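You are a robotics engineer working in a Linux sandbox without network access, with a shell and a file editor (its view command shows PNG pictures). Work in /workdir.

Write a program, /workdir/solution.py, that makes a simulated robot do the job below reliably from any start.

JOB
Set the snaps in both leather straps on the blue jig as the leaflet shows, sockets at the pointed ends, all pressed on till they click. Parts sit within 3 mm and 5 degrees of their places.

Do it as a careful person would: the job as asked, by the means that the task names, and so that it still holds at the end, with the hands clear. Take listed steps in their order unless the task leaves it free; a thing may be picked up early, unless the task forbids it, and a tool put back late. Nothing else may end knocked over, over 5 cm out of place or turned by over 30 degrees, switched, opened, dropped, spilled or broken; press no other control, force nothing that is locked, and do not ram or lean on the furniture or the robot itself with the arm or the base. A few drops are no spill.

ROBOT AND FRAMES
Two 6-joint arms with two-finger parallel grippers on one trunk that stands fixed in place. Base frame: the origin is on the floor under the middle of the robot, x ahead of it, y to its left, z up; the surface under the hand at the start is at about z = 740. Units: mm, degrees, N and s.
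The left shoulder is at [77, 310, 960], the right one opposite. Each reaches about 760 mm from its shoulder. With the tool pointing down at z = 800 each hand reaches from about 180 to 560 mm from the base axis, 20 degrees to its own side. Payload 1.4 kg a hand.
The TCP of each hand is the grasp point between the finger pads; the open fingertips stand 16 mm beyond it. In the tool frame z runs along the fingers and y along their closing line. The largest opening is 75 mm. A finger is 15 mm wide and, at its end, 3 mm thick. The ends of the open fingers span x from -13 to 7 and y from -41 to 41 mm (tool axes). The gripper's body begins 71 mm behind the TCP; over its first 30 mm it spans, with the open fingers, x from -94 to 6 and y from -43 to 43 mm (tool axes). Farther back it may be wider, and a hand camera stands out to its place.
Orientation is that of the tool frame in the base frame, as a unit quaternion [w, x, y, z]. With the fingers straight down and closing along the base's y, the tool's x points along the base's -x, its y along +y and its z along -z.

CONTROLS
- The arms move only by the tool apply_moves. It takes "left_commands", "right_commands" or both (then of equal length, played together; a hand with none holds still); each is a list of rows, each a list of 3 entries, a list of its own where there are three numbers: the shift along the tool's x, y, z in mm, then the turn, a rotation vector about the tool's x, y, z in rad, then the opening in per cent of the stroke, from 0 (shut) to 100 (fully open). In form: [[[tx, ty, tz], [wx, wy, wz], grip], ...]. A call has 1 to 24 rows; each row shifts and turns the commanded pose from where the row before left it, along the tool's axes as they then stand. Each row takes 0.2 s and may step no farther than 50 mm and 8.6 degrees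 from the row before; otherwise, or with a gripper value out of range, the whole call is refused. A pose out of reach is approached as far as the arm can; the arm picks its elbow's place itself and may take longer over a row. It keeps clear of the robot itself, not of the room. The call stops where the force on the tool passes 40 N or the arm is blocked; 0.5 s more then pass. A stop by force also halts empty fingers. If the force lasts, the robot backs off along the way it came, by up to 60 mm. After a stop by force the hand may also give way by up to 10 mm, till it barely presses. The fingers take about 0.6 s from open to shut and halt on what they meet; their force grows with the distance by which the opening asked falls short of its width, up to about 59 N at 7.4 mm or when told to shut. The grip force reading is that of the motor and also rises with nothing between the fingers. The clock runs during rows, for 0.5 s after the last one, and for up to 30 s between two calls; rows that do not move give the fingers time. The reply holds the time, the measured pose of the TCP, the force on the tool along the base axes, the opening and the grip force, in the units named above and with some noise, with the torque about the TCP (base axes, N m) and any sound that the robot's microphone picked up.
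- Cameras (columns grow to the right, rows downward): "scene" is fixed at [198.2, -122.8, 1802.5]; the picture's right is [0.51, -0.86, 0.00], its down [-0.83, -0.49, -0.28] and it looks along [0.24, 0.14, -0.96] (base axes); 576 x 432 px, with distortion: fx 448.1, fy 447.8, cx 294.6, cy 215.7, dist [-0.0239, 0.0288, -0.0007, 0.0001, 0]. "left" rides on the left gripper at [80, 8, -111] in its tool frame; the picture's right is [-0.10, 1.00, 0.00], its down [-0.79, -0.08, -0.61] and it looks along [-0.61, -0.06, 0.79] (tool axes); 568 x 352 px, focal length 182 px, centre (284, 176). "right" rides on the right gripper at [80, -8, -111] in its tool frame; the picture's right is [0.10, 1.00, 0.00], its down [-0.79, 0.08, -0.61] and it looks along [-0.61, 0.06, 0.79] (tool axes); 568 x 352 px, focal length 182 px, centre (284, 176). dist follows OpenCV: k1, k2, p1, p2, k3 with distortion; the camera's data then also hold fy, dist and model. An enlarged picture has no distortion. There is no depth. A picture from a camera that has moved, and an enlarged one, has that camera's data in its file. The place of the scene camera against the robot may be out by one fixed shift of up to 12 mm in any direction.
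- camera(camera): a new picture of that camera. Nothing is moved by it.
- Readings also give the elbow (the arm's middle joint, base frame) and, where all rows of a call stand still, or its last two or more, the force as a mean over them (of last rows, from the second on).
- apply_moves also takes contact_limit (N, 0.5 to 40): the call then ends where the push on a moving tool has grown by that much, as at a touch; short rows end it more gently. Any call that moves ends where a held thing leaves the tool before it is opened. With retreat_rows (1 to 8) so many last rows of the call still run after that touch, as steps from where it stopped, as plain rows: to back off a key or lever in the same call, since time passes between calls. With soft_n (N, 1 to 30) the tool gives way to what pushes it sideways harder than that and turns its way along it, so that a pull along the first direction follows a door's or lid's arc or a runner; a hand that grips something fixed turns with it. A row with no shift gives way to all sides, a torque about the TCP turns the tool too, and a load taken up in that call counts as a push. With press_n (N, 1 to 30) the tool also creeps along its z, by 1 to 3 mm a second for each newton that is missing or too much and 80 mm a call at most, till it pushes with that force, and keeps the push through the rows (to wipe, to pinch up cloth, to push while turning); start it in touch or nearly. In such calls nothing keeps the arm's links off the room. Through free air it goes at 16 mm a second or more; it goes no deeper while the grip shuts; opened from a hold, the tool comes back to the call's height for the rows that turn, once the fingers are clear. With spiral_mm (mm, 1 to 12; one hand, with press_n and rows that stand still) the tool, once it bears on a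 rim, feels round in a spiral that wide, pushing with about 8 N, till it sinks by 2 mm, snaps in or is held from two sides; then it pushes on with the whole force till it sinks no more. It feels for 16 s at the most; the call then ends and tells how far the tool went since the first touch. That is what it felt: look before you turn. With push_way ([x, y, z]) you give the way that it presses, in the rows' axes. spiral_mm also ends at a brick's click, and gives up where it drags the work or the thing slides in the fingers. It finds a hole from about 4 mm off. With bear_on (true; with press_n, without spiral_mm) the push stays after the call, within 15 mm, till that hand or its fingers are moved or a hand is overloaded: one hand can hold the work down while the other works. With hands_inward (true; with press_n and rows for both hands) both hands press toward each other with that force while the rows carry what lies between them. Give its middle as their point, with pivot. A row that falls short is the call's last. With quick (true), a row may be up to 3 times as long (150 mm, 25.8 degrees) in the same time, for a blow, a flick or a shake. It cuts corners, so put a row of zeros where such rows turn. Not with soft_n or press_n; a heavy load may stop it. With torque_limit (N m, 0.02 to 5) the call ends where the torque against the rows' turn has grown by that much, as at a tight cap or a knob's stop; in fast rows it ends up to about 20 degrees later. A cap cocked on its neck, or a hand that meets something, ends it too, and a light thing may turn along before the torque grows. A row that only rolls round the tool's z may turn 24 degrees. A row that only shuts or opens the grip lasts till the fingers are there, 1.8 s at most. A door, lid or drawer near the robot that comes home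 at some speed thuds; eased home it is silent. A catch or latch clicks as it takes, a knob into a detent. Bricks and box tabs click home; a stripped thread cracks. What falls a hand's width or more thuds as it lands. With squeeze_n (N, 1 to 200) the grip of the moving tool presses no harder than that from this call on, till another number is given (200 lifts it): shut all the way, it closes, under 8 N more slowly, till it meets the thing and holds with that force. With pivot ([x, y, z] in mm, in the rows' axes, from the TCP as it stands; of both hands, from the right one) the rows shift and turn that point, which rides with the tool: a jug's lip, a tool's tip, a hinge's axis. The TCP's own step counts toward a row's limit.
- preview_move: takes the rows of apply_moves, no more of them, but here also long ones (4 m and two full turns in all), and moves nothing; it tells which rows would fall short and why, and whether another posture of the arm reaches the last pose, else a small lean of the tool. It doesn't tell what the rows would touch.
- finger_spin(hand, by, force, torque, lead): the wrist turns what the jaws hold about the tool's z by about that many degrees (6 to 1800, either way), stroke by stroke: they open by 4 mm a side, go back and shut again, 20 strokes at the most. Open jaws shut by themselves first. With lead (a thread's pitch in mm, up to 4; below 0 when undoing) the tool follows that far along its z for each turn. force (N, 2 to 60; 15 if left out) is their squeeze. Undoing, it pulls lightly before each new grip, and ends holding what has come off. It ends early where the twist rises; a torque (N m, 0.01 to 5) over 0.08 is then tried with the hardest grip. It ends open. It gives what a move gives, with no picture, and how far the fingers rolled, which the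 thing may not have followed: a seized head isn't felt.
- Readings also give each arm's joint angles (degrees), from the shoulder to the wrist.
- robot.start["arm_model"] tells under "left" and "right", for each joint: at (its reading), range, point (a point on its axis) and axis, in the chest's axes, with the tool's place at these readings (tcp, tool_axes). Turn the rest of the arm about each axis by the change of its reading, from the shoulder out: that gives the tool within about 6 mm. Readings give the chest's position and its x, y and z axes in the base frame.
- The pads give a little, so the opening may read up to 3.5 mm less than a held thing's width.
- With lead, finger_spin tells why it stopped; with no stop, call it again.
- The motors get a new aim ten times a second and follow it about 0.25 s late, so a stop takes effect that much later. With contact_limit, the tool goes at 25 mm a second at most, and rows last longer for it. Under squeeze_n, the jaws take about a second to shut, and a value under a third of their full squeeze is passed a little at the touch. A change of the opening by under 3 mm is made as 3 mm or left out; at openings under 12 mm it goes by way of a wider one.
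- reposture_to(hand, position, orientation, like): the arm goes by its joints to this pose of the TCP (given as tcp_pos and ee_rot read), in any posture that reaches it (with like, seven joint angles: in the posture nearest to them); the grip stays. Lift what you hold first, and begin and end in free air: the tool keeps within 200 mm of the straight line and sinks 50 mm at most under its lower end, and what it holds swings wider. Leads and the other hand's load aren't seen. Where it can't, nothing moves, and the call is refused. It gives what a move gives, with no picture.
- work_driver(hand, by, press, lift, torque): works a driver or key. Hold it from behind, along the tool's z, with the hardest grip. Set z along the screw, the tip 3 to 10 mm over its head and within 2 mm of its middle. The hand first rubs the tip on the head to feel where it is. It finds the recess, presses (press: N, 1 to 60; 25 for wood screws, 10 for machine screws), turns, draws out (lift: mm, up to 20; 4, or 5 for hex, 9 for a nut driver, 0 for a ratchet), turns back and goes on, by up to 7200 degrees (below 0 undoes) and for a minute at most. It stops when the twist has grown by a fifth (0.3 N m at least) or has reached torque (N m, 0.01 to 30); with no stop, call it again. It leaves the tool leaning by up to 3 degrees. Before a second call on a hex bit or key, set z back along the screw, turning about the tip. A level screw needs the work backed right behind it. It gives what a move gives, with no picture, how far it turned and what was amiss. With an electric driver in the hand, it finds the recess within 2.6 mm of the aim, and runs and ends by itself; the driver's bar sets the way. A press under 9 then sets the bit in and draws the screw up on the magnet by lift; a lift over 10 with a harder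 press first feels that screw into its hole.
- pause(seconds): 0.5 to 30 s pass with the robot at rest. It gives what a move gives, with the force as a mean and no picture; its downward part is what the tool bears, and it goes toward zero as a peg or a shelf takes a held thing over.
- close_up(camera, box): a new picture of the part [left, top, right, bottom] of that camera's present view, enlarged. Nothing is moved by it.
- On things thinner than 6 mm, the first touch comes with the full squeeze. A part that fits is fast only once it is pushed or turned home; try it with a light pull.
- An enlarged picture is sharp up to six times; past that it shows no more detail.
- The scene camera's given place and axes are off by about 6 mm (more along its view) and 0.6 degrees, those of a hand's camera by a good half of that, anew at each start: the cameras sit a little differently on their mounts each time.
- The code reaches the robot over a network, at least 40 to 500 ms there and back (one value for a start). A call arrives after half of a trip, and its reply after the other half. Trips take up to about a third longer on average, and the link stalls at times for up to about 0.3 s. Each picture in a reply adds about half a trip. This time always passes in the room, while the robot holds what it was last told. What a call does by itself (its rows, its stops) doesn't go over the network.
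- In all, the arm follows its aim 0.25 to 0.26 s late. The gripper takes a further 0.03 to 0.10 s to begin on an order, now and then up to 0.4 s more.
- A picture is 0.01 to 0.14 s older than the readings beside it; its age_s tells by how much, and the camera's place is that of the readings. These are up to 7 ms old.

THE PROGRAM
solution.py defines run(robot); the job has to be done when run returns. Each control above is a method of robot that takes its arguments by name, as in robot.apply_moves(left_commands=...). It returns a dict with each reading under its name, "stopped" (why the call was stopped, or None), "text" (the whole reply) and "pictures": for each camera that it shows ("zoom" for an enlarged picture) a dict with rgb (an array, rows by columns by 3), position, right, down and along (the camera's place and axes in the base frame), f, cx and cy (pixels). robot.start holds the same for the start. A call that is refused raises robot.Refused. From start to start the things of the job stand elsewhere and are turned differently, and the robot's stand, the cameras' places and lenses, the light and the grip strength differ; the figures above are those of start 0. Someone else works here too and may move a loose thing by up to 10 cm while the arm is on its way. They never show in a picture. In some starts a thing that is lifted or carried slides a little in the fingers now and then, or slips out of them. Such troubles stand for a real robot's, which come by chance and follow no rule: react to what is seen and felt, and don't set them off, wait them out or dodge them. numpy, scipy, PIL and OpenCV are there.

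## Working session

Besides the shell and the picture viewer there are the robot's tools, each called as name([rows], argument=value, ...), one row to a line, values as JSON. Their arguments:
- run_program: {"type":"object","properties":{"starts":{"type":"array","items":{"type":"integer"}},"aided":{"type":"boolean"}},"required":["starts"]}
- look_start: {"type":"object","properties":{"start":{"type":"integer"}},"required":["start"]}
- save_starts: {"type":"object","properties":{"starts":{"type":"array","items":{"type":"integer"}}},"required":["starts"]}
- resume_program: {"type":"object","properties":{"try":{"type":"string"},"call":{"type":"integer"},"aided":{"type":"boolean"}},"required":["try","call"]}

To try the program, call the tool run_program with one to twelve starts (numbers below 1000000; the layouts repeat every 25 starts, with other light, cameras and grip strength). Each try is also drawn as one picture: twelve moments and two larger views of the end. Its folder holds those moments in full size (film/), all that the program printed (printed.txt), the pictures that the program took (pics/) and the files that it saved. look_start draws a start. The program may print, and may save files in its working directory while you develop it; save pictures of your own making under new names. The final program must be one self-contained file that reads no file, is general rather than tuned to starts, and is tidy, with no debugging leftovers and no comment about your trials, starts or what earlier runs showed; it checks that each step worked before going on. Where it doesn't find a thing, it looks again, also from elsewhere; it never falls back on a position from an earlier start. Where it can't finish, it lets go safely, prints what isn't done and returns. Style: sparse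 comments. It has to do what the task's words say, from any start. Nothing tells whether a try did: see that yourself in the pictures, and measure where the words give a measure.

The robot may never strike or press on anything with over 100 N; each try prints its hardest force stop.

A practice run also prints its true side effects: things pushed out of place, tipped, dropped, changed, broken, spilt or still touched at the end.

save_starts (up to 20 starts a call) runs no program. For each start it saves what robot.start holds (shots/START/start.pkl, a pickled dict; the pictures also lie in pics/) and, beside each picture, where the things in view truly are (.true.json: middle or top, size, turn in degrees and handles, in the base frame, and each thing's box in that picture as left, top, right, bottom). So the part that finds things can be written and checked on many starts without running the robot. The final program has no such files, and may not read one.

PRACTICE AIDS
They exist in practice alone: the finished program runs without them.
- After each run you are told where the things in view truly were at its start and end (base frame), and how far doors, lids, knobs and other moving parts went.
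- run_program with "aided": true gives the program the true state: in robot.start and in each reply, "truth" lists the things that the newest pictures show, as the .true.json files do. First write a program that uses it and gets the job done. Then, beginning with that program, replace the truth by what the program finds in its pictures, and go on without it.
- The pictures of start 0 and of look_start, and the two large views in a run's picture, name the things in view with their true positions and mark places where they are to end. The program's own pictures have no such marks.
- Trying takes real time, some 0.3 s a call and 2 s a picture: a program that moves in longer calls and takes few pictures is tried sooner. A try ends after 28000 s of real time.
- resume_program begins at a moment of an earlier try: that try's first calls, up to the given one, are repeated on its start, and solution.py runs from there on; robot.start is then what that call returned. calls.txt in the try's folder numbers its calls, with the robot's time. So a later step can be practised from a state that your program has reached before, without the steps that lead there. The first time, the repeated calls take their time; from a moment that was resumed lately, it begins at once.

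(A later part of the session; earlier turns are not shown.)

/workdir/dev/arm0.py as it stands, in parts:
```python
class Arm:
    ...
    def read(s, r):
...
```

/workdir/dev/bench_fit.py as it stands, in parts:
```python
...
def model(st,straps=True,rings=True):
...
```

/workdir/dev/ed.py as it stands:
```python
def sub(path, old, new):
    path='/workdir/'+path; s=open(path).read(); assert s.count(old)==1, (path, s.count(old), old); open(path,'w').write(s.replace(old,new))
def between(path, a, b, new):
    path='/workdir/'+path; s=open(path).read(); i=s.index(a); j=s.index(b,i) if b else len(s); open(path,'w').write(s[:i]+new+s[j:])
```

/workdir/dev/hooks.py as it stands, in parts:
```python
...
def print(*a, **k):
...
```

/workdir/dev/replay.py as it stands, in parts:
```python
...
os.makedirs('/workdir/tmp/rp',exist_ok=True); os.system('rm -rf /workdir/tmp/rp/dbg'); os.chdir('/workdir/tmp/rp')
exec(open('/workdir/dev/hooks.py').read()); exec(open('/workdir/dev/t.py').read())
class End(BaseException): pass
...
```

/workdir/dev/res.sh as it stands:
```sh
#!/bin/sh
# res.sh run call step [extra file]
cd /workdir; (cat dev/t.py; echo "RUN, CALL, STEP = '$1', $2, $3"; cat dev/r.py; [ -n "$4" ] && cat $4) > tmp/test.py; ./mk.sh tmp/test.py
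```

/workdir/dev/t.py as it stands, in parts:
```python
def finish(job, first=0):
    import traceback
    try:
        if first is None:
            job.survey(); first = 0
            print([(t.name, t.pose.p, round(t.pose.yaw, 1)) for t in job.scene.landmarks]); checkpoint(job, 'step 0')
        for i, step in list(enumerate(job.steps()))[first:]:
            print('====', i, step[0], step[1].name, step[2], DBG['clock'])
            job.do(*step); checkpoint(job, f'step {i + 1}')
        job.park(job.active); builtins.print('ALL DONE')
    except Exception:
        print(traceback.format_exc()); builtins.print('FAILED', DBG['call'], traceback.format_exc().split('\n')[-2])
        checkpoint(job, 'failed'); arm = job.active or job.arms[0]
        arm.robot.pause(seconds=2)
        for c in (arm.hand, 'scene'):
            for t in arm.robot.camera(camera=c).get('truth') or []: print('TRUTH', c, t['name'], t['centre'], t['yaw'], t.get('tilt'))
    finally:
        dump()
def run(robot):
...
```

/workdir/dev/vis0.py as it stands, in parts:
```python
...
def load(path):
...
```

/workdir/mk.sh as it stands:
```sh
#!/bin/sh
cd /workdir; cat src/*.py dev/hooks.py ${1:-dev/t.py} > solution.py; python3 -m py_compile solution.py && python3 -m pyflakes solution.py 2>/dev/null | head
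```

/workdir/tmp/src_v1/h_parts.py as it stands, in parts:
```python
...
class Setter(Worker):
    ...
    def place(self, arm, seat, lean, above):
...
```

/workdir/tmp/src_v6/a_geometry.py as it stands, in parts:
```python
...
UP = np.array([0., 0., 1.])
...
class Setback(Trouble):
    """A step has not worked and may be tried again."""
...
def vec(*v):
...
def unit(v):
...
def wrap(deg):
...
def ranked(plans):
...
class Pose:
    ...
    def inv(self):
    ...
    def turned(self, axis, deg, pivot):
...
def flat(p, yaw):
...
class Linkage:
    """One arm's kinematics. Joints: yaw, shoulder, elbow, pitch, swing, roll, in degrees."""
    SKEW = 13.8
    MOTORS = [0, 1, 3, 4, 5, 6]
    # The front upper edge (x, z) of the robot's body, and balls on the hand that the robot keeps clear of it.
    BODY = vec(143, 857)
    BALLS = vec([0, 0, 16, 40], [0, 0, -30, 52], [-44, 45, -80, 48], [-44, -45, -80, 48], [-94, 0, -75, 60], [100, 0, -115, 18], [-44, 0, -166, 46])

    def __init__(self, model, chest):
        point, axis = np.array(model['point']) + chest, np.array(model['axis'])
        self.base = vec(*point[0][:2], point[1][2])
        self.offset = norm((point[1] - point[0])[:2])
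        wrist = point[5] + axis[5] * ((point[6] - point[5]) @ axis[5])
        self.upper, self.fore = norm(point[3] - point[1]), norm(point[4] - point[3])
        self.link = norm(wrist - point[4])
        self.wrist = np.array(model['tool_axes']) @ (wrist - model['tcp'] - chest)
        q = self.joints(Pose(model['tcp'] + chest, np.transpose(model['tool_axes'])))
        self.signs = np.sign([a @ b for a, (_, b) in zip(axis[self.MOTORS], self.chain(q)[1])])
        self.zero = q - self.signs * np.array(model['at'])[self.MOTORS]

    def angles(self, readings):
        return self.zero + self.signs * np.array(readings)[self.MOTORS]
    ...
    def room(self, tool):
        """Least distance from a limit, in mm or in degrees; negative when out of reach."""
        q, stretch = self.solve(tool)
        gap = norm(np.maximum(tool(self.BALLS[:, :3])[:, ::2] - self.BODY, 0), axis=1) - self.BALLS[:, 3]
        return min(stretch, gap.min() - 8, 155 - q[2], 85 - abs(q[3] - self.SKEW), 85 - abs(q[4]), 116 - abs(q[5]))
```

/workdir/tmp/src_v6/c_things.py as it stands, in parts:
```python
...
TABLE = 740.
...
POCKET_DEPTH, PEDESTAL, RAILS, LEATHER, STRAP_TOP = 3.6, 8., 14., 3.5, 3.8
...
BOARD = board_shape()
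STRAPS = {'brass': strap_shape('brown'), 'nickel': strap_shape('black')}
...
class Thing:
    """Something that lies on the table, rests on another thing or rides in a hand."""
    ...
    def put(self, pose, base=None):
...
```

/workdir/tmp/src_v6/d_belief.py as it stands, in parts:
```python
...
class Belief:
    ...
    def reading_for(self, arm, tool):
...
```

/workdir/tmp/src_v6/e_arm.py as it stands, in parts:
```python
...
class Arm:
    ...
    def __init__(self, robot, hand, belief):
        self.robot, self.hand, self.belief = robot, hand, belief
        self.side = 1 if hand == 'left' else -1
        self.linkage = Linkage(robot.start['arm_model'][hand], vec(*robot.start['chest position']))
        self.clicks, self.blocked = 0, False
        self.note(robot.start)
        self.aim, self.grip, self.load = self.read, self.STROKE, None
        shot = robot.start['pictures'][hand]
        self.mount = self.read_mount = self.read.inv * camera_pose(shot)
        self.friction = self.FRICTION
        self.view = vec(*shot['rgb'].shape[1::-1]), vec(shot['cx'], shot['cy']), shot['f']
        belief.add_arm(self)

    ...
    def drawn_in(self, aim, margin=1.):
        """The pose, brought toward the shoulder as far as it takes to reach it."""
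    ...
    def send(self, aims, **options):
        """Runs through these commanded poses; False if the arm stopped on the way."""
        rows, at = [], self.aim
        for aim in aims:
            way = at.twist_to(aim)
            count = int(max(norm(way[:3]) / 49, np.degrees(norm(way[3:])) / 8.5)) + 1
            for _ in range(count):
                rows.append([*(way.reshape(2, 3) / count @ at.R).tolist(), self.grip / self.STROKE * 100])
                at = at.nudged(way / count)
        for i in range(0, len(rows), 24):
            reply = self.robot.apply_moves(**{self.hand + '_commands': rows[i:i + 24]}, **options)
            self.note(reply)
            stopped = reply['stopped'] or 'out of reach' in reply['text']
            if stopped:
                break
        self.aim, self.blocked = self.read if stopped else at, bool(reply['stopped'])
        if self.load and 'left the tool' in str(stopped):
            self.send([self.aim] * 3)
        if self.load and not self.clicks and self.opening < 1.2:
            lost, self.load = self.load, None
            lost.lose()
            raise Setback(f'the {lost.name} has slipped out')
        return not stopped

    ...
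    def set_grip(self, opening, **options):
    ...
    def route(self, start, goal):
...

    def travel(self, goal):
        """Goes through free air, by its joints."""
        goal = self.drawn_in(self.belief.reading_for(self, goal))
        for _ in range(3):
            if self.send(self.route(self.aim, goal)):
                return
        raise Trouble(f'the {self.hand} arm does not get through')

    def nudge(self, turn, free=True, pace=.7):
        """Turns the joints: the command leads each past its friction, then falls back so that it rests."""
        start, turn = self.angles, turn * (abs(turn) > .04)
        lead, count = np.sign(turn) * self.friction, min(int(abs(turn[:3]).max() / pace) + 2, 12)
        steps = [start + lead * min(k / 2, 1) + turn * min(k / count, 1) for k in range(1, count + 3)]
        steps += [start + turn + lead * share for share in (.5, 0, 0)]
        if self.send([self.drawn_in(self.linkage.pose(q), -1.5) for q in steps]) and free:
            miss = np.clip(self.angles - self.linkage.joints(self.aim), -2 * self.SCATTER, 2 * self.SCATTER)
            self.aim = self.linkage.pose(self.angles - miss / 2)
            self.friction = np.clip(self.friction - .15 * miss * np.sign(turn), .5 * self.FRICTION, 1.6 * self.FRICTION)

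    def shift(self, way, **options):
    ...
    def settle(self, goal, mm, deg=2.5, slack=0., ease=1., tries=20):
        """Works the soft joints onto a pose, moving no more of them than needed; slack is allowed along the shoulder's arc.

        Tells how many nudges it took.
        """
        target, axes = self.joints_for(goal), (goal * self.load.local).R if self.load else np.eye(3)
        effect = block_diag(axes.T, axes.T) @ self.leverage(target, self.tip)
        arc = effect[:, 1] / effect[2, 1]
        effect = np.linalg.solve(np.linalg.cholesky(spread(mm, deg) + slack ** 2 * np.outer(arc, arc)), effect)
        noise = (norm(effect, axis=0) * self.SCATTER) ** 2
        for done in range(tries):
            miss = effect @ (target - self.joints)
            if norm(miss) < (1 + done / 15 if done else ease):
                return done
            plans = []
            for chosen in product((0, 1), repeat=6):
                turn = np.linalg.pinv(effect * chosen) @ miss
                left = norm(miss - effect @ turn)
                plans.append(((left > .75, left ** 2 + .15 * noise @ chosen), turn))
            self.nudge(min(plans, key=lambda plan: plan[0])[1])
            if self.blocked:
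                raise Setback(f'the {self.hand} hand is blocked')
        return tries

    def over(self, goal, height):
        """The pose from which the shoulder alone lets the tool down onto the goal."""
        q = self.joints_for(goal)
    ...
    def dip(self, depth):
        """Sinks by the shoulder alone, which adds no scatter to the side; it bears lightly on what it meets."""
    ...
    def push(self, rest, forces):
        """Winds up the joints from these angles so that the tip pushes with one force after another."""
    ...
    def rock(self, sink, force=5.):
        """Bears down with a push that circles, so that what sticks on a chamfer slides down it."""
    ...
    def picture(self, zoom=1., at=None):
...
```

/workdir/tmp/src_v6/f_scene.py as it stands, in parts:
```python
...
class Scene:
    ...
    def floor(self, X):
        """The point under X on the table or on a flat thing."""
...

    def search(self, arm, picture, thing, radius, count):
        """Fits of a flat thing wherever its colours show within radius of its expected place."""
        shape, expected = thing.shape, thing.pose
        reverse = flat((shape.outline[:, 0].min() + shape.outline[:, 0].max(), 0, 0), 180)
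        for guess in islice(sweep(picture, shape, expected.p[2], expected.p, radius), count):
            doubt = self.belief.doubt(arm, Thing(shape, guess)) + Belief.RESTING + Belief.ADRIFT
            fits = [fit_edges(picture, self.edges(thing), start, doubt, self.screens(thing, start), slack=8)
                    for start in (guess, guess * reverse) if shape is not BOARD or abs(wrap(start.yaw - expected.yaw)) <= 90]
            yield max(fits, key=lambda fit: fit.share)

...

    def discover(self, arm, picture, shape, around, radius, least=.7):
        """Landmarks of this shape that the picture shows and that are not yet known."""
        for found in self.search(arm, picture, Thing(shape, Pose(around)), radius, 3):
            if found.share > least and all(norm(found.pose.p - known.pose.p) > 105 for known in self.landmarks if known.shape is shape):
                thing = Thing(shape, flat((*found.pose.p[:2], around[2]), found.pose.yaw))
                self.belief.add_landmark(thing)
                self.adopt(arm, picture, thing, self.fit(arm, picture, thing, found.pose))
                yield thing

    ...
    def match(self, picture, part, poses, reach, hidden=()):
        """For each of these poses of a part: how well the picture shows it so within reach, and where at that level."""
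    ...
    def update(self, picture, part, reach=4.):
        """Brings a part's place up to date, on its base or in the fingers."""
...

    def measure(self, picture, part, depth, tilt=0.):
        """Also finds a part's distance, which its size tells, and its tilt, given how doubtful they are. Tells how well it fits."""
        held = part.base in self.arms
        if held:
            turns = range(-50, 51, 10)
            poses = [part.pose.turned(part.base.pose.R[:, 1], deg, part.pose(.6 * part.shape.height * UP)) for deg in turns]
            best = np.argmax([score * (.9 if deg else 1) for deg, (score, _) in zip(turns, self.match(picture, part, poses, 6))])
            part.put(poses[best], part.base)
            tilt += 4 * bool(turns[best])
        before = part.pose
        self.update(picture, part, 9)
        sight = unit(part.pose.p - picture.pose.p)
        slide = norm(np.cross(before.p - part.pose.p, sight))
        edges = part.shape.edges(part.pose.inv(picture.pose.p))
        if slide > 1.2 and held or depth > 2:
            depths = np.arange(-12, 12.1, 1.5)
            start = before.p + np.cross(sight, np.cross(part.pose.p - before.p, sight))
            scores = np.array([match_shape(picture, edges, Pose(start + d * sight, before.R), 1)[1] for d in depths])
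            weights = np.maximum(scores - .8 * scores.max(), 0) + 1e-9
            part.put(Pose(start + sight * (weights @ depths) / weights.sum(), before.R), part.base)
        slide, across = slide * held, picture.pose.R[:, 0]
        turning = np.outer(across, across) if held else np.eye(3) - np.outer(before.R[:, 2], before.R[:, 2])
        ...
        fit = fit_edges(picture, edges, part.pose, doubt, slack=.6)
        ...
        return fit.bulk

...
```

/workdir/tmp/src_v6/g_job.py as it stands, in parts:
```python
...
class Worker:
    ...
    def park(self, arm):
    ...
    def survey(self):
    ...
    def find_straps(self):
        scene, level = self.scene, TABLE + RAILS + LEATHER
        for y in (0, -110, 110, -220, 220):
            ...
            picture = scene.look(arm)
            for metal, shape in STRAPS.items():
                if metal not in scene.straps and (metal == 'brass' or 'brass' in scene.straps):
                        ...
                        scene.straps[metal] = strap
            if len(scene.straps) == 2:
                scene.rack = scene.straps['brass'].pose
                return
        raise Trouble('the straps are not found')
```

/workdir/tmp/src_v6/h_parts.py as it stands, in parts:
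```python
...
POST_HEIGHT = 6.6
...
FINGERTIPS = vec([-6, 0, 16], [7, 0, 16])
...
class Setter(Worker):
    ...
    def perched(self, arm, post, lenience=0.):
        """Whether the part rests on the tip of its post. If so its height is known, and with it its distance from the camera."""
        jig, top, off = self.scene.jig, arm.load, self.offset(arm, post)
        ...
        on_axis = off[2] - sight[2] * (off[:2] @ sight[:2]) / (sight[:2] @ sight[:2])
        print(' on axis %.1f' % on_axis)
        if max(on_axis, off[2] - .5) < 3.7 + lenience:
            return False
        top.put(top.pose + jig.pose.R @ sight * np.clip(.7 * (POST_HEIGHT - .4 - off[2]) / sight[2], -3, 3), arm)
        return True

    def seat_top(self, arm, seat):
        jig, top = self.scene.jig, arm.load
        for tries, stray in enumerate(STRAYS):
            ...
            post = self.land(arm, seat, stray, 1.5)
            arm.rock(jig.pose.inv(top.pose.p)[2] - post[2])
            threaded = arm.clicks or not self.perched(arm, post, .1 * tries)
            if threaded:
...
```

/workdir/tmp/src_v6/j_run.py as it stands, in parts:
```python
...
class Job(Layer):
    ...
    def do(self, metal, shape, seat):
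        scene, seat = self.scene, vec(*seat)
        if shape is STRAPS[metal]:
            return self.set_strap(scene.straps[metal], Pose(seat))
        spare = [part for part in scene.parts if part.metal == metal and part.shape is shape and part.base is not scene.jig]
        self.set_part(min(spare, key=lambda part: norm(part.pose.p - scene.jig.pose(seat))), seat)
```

View /workdir/tmp/a.png

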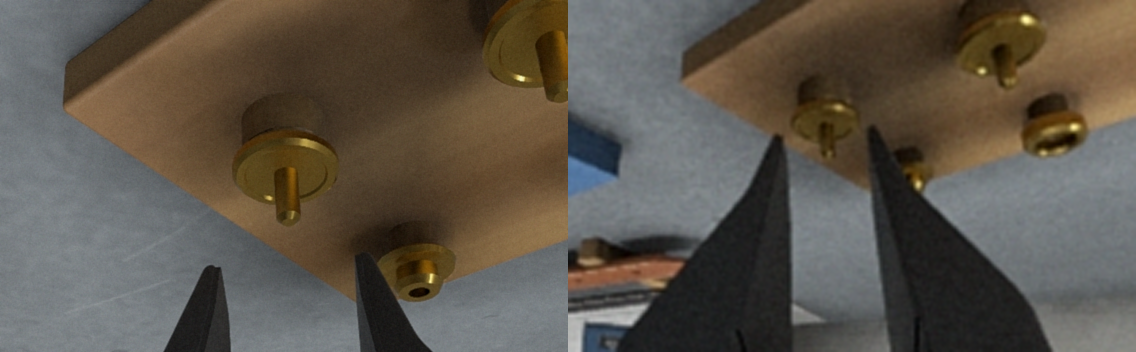

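```bash
cd /workdir && cat > tmp/e1.py <<'E'
exec(open('/workdir/dev/ed.py').read())
A,Ar,F,G,H,I,J=('src/'+n+'.py' for n in 'a_geometry e_arm f_scene g_job h_parts i_straps j_run'.split())
sub(A,"""[-94, 0, -75, 60], [100, 0, -115, 18], [-44, 0, -166, 46])""","""[-94, 0, -75, 60],
                [100, 0, -115, 32], [-44, 0, -166, 46])""")
sub(A,"""        self.zero = q - self.signs * np.array(model['at'])[self.MOTORS]
""","""        self.zero = q - self.signs * np.array(model['at'])[self.MOTORS]
        self.shunned = []
""")
sub(A,'''"""Least distance from a limit, in mm or in degrees; negative when out of reach."""''','''"""Least distance from a limit or from a posture that was not reached, in mm or in degrees; negative when out of reach."""''')
sub(A,"""        return min(stretch, gap.min() - 8, 155 - q[2], 85 - abs(q[3] - self.SKEW), 85 - abs(q[4]), 116 - abs(q[5]))""",
"""        limits = 155 - q[2], 85 - abs(q[3] - self.SKEW), 85 - abs(q[4]), 116 - abs(q[5])
        return min(stretch, gap.min() - 8, *limits, *(norm(q - posture) - 5 for posture in self.shunned))""")
sub(Ar,"self.clicks, self.blocked = 0, False","self.clicks, self.blocked, self.shortfalls = 0, False, 0")
sub(Ar,"""        self.aim, self.blocked = self.read if stopped else at, bool(reply['stopped'])
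""","""        self.aim, self.blocked = self.read if stopped else at, bool(reply['stopped'])
        self.shortfalls = self.shortfalls + 1 if stopped else 0
""")
between(Ar,"    def travel(self, goal):","    def nudge(",'''    def travel(self, goal):
        """Goes through free air, by its joints, as far as it gets."""
        goal = self.drawn_in(self.belief.reading_for(self, goal))
        if not self.send(self.route(self.aim, goal)):
            self.send([self.drawn_in(self.read + 40 * UP)])
            self.send(self.route(self.aim, goal))

''')
sub(Ar,"""                raise Setback(f'the {self.hand} hand is blocked')
""","""                raise Setback(f'the {self.hand} hand is blocked')
            if done > 1 and self.shortfalls > 2:
                self.linkage.shunned.append(target)
                raise Setback(f'the {self.hand} hand does not reach its place')
""")
# orientation
sub(F,'''    def search(self, arm, picture, thing, radius, count):
        """Fits of a flat thing wherever its colours show within radius of its expected place."""''','''    def search(self, arm, picture, thing, radius, count, turn=90):
        """Fits of a flat thing wherever its colours show within radius of its expected place, turned no more than this."""''')
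sub(F,"if shape is not BOARD or abs(wrap(start.yaw - expected.yaw)) <= 90]","if abs(wrap(start.yaw - expected.yaw)) <= turn + 1]")
sub(F,"def discover(self, arm, picture, shape, around, radius, least=.7):","def discover(self, arm, picture, shape, around, radius, least=.7, yaw=None):")
sub(F,"self.search(arm, picture, Thing(shape, Pose(around)), radius, 3):","self.search(arm, picture, Thing(shape, flat(around, yaw or 0)), radius, 3, 180 if yaw is None else 90):")
between(G,"            for metal, shape in STRAPS.items():","            if len(scene.straps) == 2:",'''            brown = brown or next(scene.discover(arm, picture, STRAPS['brass'], around, 220, .45), None)
            black = brown and next(scene.discover(arm, picture, STRAPS['nickel'], brown.pose([0, 64, 0]), 30, .45, brown.pose.yaw), None)
''')
sub(G,"""            if len(scene.straps) == 2:
                scene.rack = scene.straps['brass'].pose
""","""            if black:
                scene.straps, scene.rack = {'brass': brown, 'nickel': black}, brown.pose
""")
sub(G,"scene, level = self.scene, TABLE + RAILS + LEATHER","scene, level, brown = self.scene, TABLE + RAILS + LEATHER, None")
# tilt in the fingers
between(F,"    def measure(self, picture","        sight = unit(part.pose.p - picture.pose.p)\n        slide",'''    def turn_in_hand(self, picture, part):
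        """Finds roughly how a part has turned between the fingers; tells by how much, and how far it may have slid."""
        turns, sight, ways = range(-50, 51, 5), unit(part.pose.p - picture.pose.p), []
        poses = [part.pose.turned(part.base.pose.R[:, 1], deg, part.pose(.6 * part.shape.height * UP)) for deg in turns]
        for reach in (2, 8):
            for deg, pose, (score, found) in zip(turns, poses, self.match(picture, part, poses, reach)):
                slide, face_on = norm(np.cross(found.p - pose.p, sight)), abs(sight @ pose.R[:, 2])
                odds = (.9 - abs(deg) / 400 if deg else 1) * (1 - slide / 35) * min(.8 + face_on, 1)
                ways.append((score * odds, (pose, deg, reach)))
        pose, deg, reach = ranked(ways)[0]
        part.put(pose, part.base)
        return deg, reach

    def measure(self, picture, part, depth, tilt=0.):
        """Also finds a part's distance, which its size tells, and its tilt, given how doubtful they are. Tells how well it fits."""
        held = part.base in self.arms
        turn, reach = self.turn_in_hand(picture, part) if held else (0, 9)
        tilt, before = tilt + 3 * bool(turn), part.pose
        self.update(picture, part, reach)
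''')
between(H,"        print(' on axis","    def seat_top",'''        print(' on axis %.1f' % on_axis)
        if norm(off[:2]) < 5 and np.clip(on_axis, off[2] - .5, off[2] + 2) < 3.7 + lenience:
            return False
        if norm(off[:2]) < 7:
            top.put(top.pose + jig.pose.R @ sight * np.clip(.7 * (POST_HEIGHT - .4 - off[2]) / sight[2], -3, 3), arm)
        return True

''')
sub(H,'''"""Whether the part rests on the tip of its post. If so its height is known, and with it its distance from the camera."""''','''"""Whether the part has missed its post. On the post's tip its height is known, and with it its distance from the camera."""''')
sub(H,"""            arm.rock(jig.pose.inv(top.pose.p)[2] - post[2])
""","""            height = lambda: jig.pose.inv(top.pose.p)[2] - post[2]
            if height() > POST_HEIGHT:
                arm.push(arm.joints, np.outer((1.5, 3, 3, 3, 2, 2), -UP))
                print(' borne', height())
            if height() < POST_HEIGHT + .3:
                arm.rock(height())
""")
open(J,'a').write('''
    def leave(self):
        """Sets down whatever the hand still holds and takes it away."""
        arm = self.active
        if arm and arm.load:
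            gap = min(X[2] - self.scene.floor(X)[2] for X in (*arm.load.corners, *arm.pose(FINGERTIPS)))
            arm.load = None
            arm.shift(-max(gap - 4, 0) * UP)
            arm.dip(6)
            arm.set_grip(arm.opening + 12)
        if arm:
            self.park(arm)


def run(robot):
    job = Job(robot)
    steps = job.steps()
    try:
        job.survey()
        while steps:
            job.do(*steps[0])
            del steps[0]
    except Exception as trouble:
        names = (shape.name if isinstance(shape, Slab) else f'{metal} {shape.name}' for metal, shape, _ in steps)
        print(f'Stopped, as {trouble}. Not set:', ', '.join(names))
    job.leave()
''')
sub(J,"""        scene, seat = self.scene, vec(*seat)
""","""        scene, seat = self.scene, vec(*seat)
        for arm in self.arms:
            arm.linkage.shunned.clear()
""")
E
python3 tmp/e1.py && sed -i 's/job.park(job.active); builtins.print(.ALL DONE.)/job.leave(); builtins.print("ALL DONE")/' dev/t.py && cat >> dev/t.py <<'E'
E
python3 - <<'E'
p='/workdir/dev/t.py'; s=open(p).read()
s=s.replace("t.get('tilt'))\n","t.get('tilt'))\n        job.leave()\n")
open(p,'w').write(s)
E
cat dev/t.py; ./mk.sh; python3 -c "import solution"; cat dev/drop.py dev/r.py
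```

```text
def finish(job, first=0):
    import traceback
    try:
        if first is None:
            job.survey(); first = 0
            print([(t.name, t.pose.p, round(t.pose.yaw, 1)) for t in job.scene.landmarks]); checkpoint(job, 'step 0')
        for i, step in list(enumerate(job.steps()))[first:]:
            print('====', i, step[0], step[1].name, step[2], DBG['clock'])
            job.do(*step); checkpoint(job, f'step {i + 1}')
        job.leave(); builtins.print("ALL DONE")
    except Exception:
        print(traceback.format_exc()); builtins.print('FAILED', DBG['call'], traceback.format_exc().split('\n')[-2])
        checkpoint(job, 'failed'); arm = job.active or job.arms[0]
        arm.robot.pause(seconds=2)
        for c in (arm.hand, 'scene'):
            for t in arm.robot.camera(camera=c).get('truth') or []: print('TRUTH', c, t['name'], t['centre'], t['yaw'], t.get('tilt'))
        job.leave()
    finally:
        dump()
def run(robot):
    finish(Job(Spy(robot)), None)
def nearest_truth(reply, name, X):
    ts = [t for t in reply.get('truth') or [] if name.split()[0] in t['name'] and name.split()[1] in t['name']]
    return sorted(ts, key=lambda t: norm(vec(*t['centre']) - X))
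def run(robot):
    import traceback
    job = Job(Spy(robot)); sc = job.scene; job.survey(); checkpoint(job, 'step 0')
    rng = np.random.default_rng(int(sc.jig.pose.p[0] * 100)); samples = []
    parts = [sc.parts[i] for i in rng.permutation(len(sc.parts))][:14]
    for k, part in enumerate(parts):
        try:
            job.fetch(part, vec(0, 0, 0)); arm = part.base
            if arm not in job.arms: continue
            obst = sc.obstacles()
            for _ in range(500):
                X = vec(rng.uniform(260, 560), rng.uniform(-300, 300), 0) if k % 3 else sc.jig.pose((rng.uniform(-120, 120), rng.uniform(-50, 50), 0))
                X = sc.floor(X); goal = place_pose(arm, X + rng.uniform(25, 60) * UP)
                if arm.room(goal) > 10 and all(norm((X - p.pose.p)[:2]) > 45 for p in sc.parts if p is not part): break
            job.fly(arm, goal)
            arm.load = None; X = part.pose.p; arm.grip = 31
            arm.send([arm.aim + vec(*rng.normal(size=2) * 25, 0) * s for s in (.5, 1, 1.5)] if k % 2 else [arm.aim])
            part.lose(); known = [p.pose.p for p in sc.parts if p is not part and p.shape is part.shape and p.metal == part.metal]
            for vantage in (VANTAGES[0], VANTAGES[2 + k % 2]):
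                ground = sc.floor(X); job.overlook(arm, ground, *vantage); sc.look(arm)
                ts = [t for t in nearest_truth(DBG['replies'][DBG['call']][2], part.name, X) if all(norm((vec(*t['centre']) - q)[:2]) > 14 for q in known)]
                if not ts: print('DROP unseen', part.name); break
                t = ts[0]; C = vec(*t['centre']); print('DROP', part.name, X, C, t.get('tilt'), t['yaw'])
                jt = [u for u in DBG['replies'][DBG['call']][2]['truth'] if 'jig' in u['name']]
                if jt: DBG['bias'] = (sc.jig.pose.p - jt[0]['centre']) * [1, 1, 0]
                C = C + DBG.get('bias', 0)
                if norm((C - X)[:2]) > 45: X = C + rng.normal(size=3) * 15; ground = sc.floor(X); job.overlook(arm, ground, *vantage); sc.look(arm)
                mid = arm.picture(2., ground); c0 = DBG['call']; near = sc.close_up(arm, sc.floor(C)); checkpoint(job, 'drop')
                samples.append(dict(ck=DBG['call'], part=sc.parts.index(part), arm=job.arms.index(arm), around=ground, C=C, tilt=t.get('tilt'), yaw=t['yaw'],
                                    pics=[(c, p.pose.p, p.pose.R) for c, p in ((c0, mid), (c0 + 1, near))]))
            if ts: part.put(Pose(sc.floor(C)))
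        except Exception:
            print(traceback.format_exc())
    dump(samples)
def run(robot):
    finish(restore('/workdir/runs/%s/ck_%d.pkl' % (RUN, CALL), robot), STEP)
```

```bash
cd /workdir && grep CHECKPOINT runs/032_start11/log.txt | sed -n 9,12p; cat > tmp/x.py <<'E'
Linkage.BALLS[5,3]=18
_restore=restore
def restore(*a):
    job=_restore(*a)
    for arm in job.arms: arm.linkage.shunned=[]; arm.shortfalls=0
    return job
_steps=Job.steps
Job.steps=lambda s:_steps(s)[:11]
E
c=$(grep "CHECKPOINT step 9 " runs/032_start11/log.txt | tr -d '[]' | cut -d' ' -f1); echo $c; dev/res.sh 032_start11 $c 9 tmp/x.py
```

```text
[388] CHECKPOINT step 8 559.3
[441] CHECKPOINT step 9 665.8
[3409] CHECKPOINT failed 3327.2
441
```

resume_program(try="032_start11", call=441, aided=true)

```text
start 11: the program ran to its end; ended at 865 s after 109 calls; force stops 0; side effects: none; picture: runs/033_start11/film.png
truly, at the start (base frame, mm): snap jig middle [477.0, -14.0, 751.0], turned 104.0 degrees; brass snap cap middle [427.0, 357.0, 767.0], turned -69.0 degrees; brass snap cap middle [445.0, 310.0, 767.0], turned -69.0 degrees; brass snap cap middle [462.0, 264.0, 767.0], turned -69.0 degrees; brass snap cap middle [480.0, 217.0, 767.0], turned -69.0 degrees; brown leather strap middle [612.0, -13.0, 756.0], turned -88.0 degrees; nickel snap cap middle [517.0, -259.0, 767.0], turned -69.0 degrees; nickel snap cap middle [535.0, -306.0, 767.0], turned -69.0 degrees; nickel snap cap middle [552.0, -353.0, 767.0], turned -69.0 degrees; nickel snap cap middle [570.0, -400.0, 767.0], turned -69.0 degrees; black leather strap middle [676.0, -11.0, 756.0], turned -88.0 degrees; brass snap socket middle [511.0, 282.0, 763.0], turned -69.0 degrees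; brass snap socket middle [476.0, 376.0, 763.0], turned -69.0 degrees; brass snap stud middle [529.0, 235.0, 764.0], turned -69.0 degrees; brass snap stud middle [493.0, 329.0, 764.0], turned -69.0 degrees; nickel snap socket middle [601.0, -335.0, 763.0], turned -69.0 degrees
truly, at the end (base frame, mm): snap jig middle [477.0, -14.0, 751.0], turned 104.0 degrees; brass snap cap middle [464.0, -61.0, 759.0], turned -105.0 degrees; brass snap cap middle [476.0, -103.0, 759.0], turned -121.0 degrees; brown leather strap middle [456.0, -29.0, 758.0], turned 104.0 degrees; nickel snap cap middle [528.0, -89.0, 759.0], turned -53.0 degrees; nickel snap cap middle [517.0, -48.0, 759.0], turned -41.0 degrees; black leather strap middle [510.0, -14.0, 758.0], turned 104.0 degrees; brass snap socket middle [476.0, -103.0, 764.0], turned -113.0 degrees; brass snap socket middle [476.0, 375.0, 763.0], turned -70.0 degrees; brass snap stud middle [528.0, 234.0, 764.0], turned -70.0 degrees; brass snap stud middle [493.0, 328.0, 764.0], turned -70.0 degrees; nickel snap socket middle [601.0, -335.0, 763.0], turned -69.0 degrees; nickel snap socket middle [566.0, -241.0, 763.0], turned -69.0 degrees; nickel snap stud middle [619.0, -381.0, 764.0], turned -69.0 degrees; nickel snap stud middle [583.0, -288.0, 764.0], turned -69.0 degrees; brass parts board middle [478.0, 295.0, 752.0], turned -70.0 degrees
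ALL DONE
```

```bash
cd /workdir && grep -v "reg \|settle\|measure\|held" runs/033_start11/log.txt | cut -c1-200 | head -50
```

```text
[441] ==== 9 nickel black strap (0, -30, 3.8) 0
[441] plan left 24.0 -40 [-96.74 -13.76   7.68] (array([320. , 105. , 743.5]), np.float64(-135.0))
[457] pinch at [-0.21 -0.94 -0.4 ] [-0.12  0.3   0.38]
[459] pinched 2.9
[465] on table [-1.17 -3.06 -1.74]
[469]  retrieve (np.float64(0.751103743466241), np.float64(0.8901734104046243), array([385.75, 151.69, 744.1 , 237.43,  68.68, 747.27]), np.float64(1.6649875029964618))
[469] plan left 52.0 0 [16.32 -0.   13.54] None
[472]   >> apply_moves ["left hand out of reach, approached as far as the arm can: row 10 (row 10: the arm would meet the robot's body; short by 4.0 mm and 0.0 degrees)"]
[473]   >> apply_moves ["left hand out of reach, approached as far as the arm can: row 1 (row 1: the arm would meet the robot's body; short by 7.0 mm and 1.0 degrees)"]
[474]   >> apply_moves ["left hand out of reach, approached as far as the arm can: row 1 (row 1: the arm would meet the robot's body; short by 6.0 mm and 1.0 degrees)"]
[474] SETBACK the left hand does not reach its place
[474] plan left 52.0 0 [ 4.26 -0.   13.05] None
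[485] edge at [-1.16  2.24  1.5 ] [-0.03 -0.13  0.13]
[490] edge grip 30.8 True [-0.12 -0.03 -0.03] [-0.34  0.07  0.06]
[498]  slide 0.44299233 [ 0.61 -0.31  0.  ]
[506]  slide 0.44316894 [-0.14 -0.35  0.  ]
[513]  slide 0.46658596 [-0.31 -0.27 -0.  ]
[513]  strap over [-86.59  -1.6   16.44  83.41  -1.65  15.94]
[514]  strap dipped [-83.54   1.64   4.17  86.45   1.46   6.07]
[516]  STRAP down [-84.01  -1.47  -0.23  85.99  -1.36   0.25]
[519] LIES 0.6045864739560409 0.9090909090909091 [-0.09 -1.17 -0.07 -0.09 -1.28  0.02]
[519] CHECKPOINT step 10 814.9
[519] ==== 10 brass socket (-85, 24, 3.8) 814.9
[519] pick brass socket left 29.999999999999993
[528]  at [ 0.82 -0.83 -0.19]
[529]  shut 16.5
[538]  target 0.35999787 [-0.34  0.19 -0.  ]
[538]  over [-1.8  -1.12 13.36]
[539]  down [-1.1  -0.3   5.41]
[542]  SEEN brass socket left [1.94 0.61 1.44] lean 28
[542]  on axis 2.7
[544]   >> apply_moves ['heard: snap']
[544]   press 18 1 [ 0.31 -0.99 -1.  ]
[548] CHECKPOINT step 11 858.6
```

```bash
cd /workdir && ./mk.sh && tail -3 solution.py && rm -rf tmp/src_v7 && cp -r src tmp/src_v7 && df -h /workdir | tail -1 && du -sh runs
```

```text
        dump()
def run(robot):
    finish(Job(Spy(robot)), None)
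/dev/vda        252G  5.7G   76G   7% /
3.9G	runs
```

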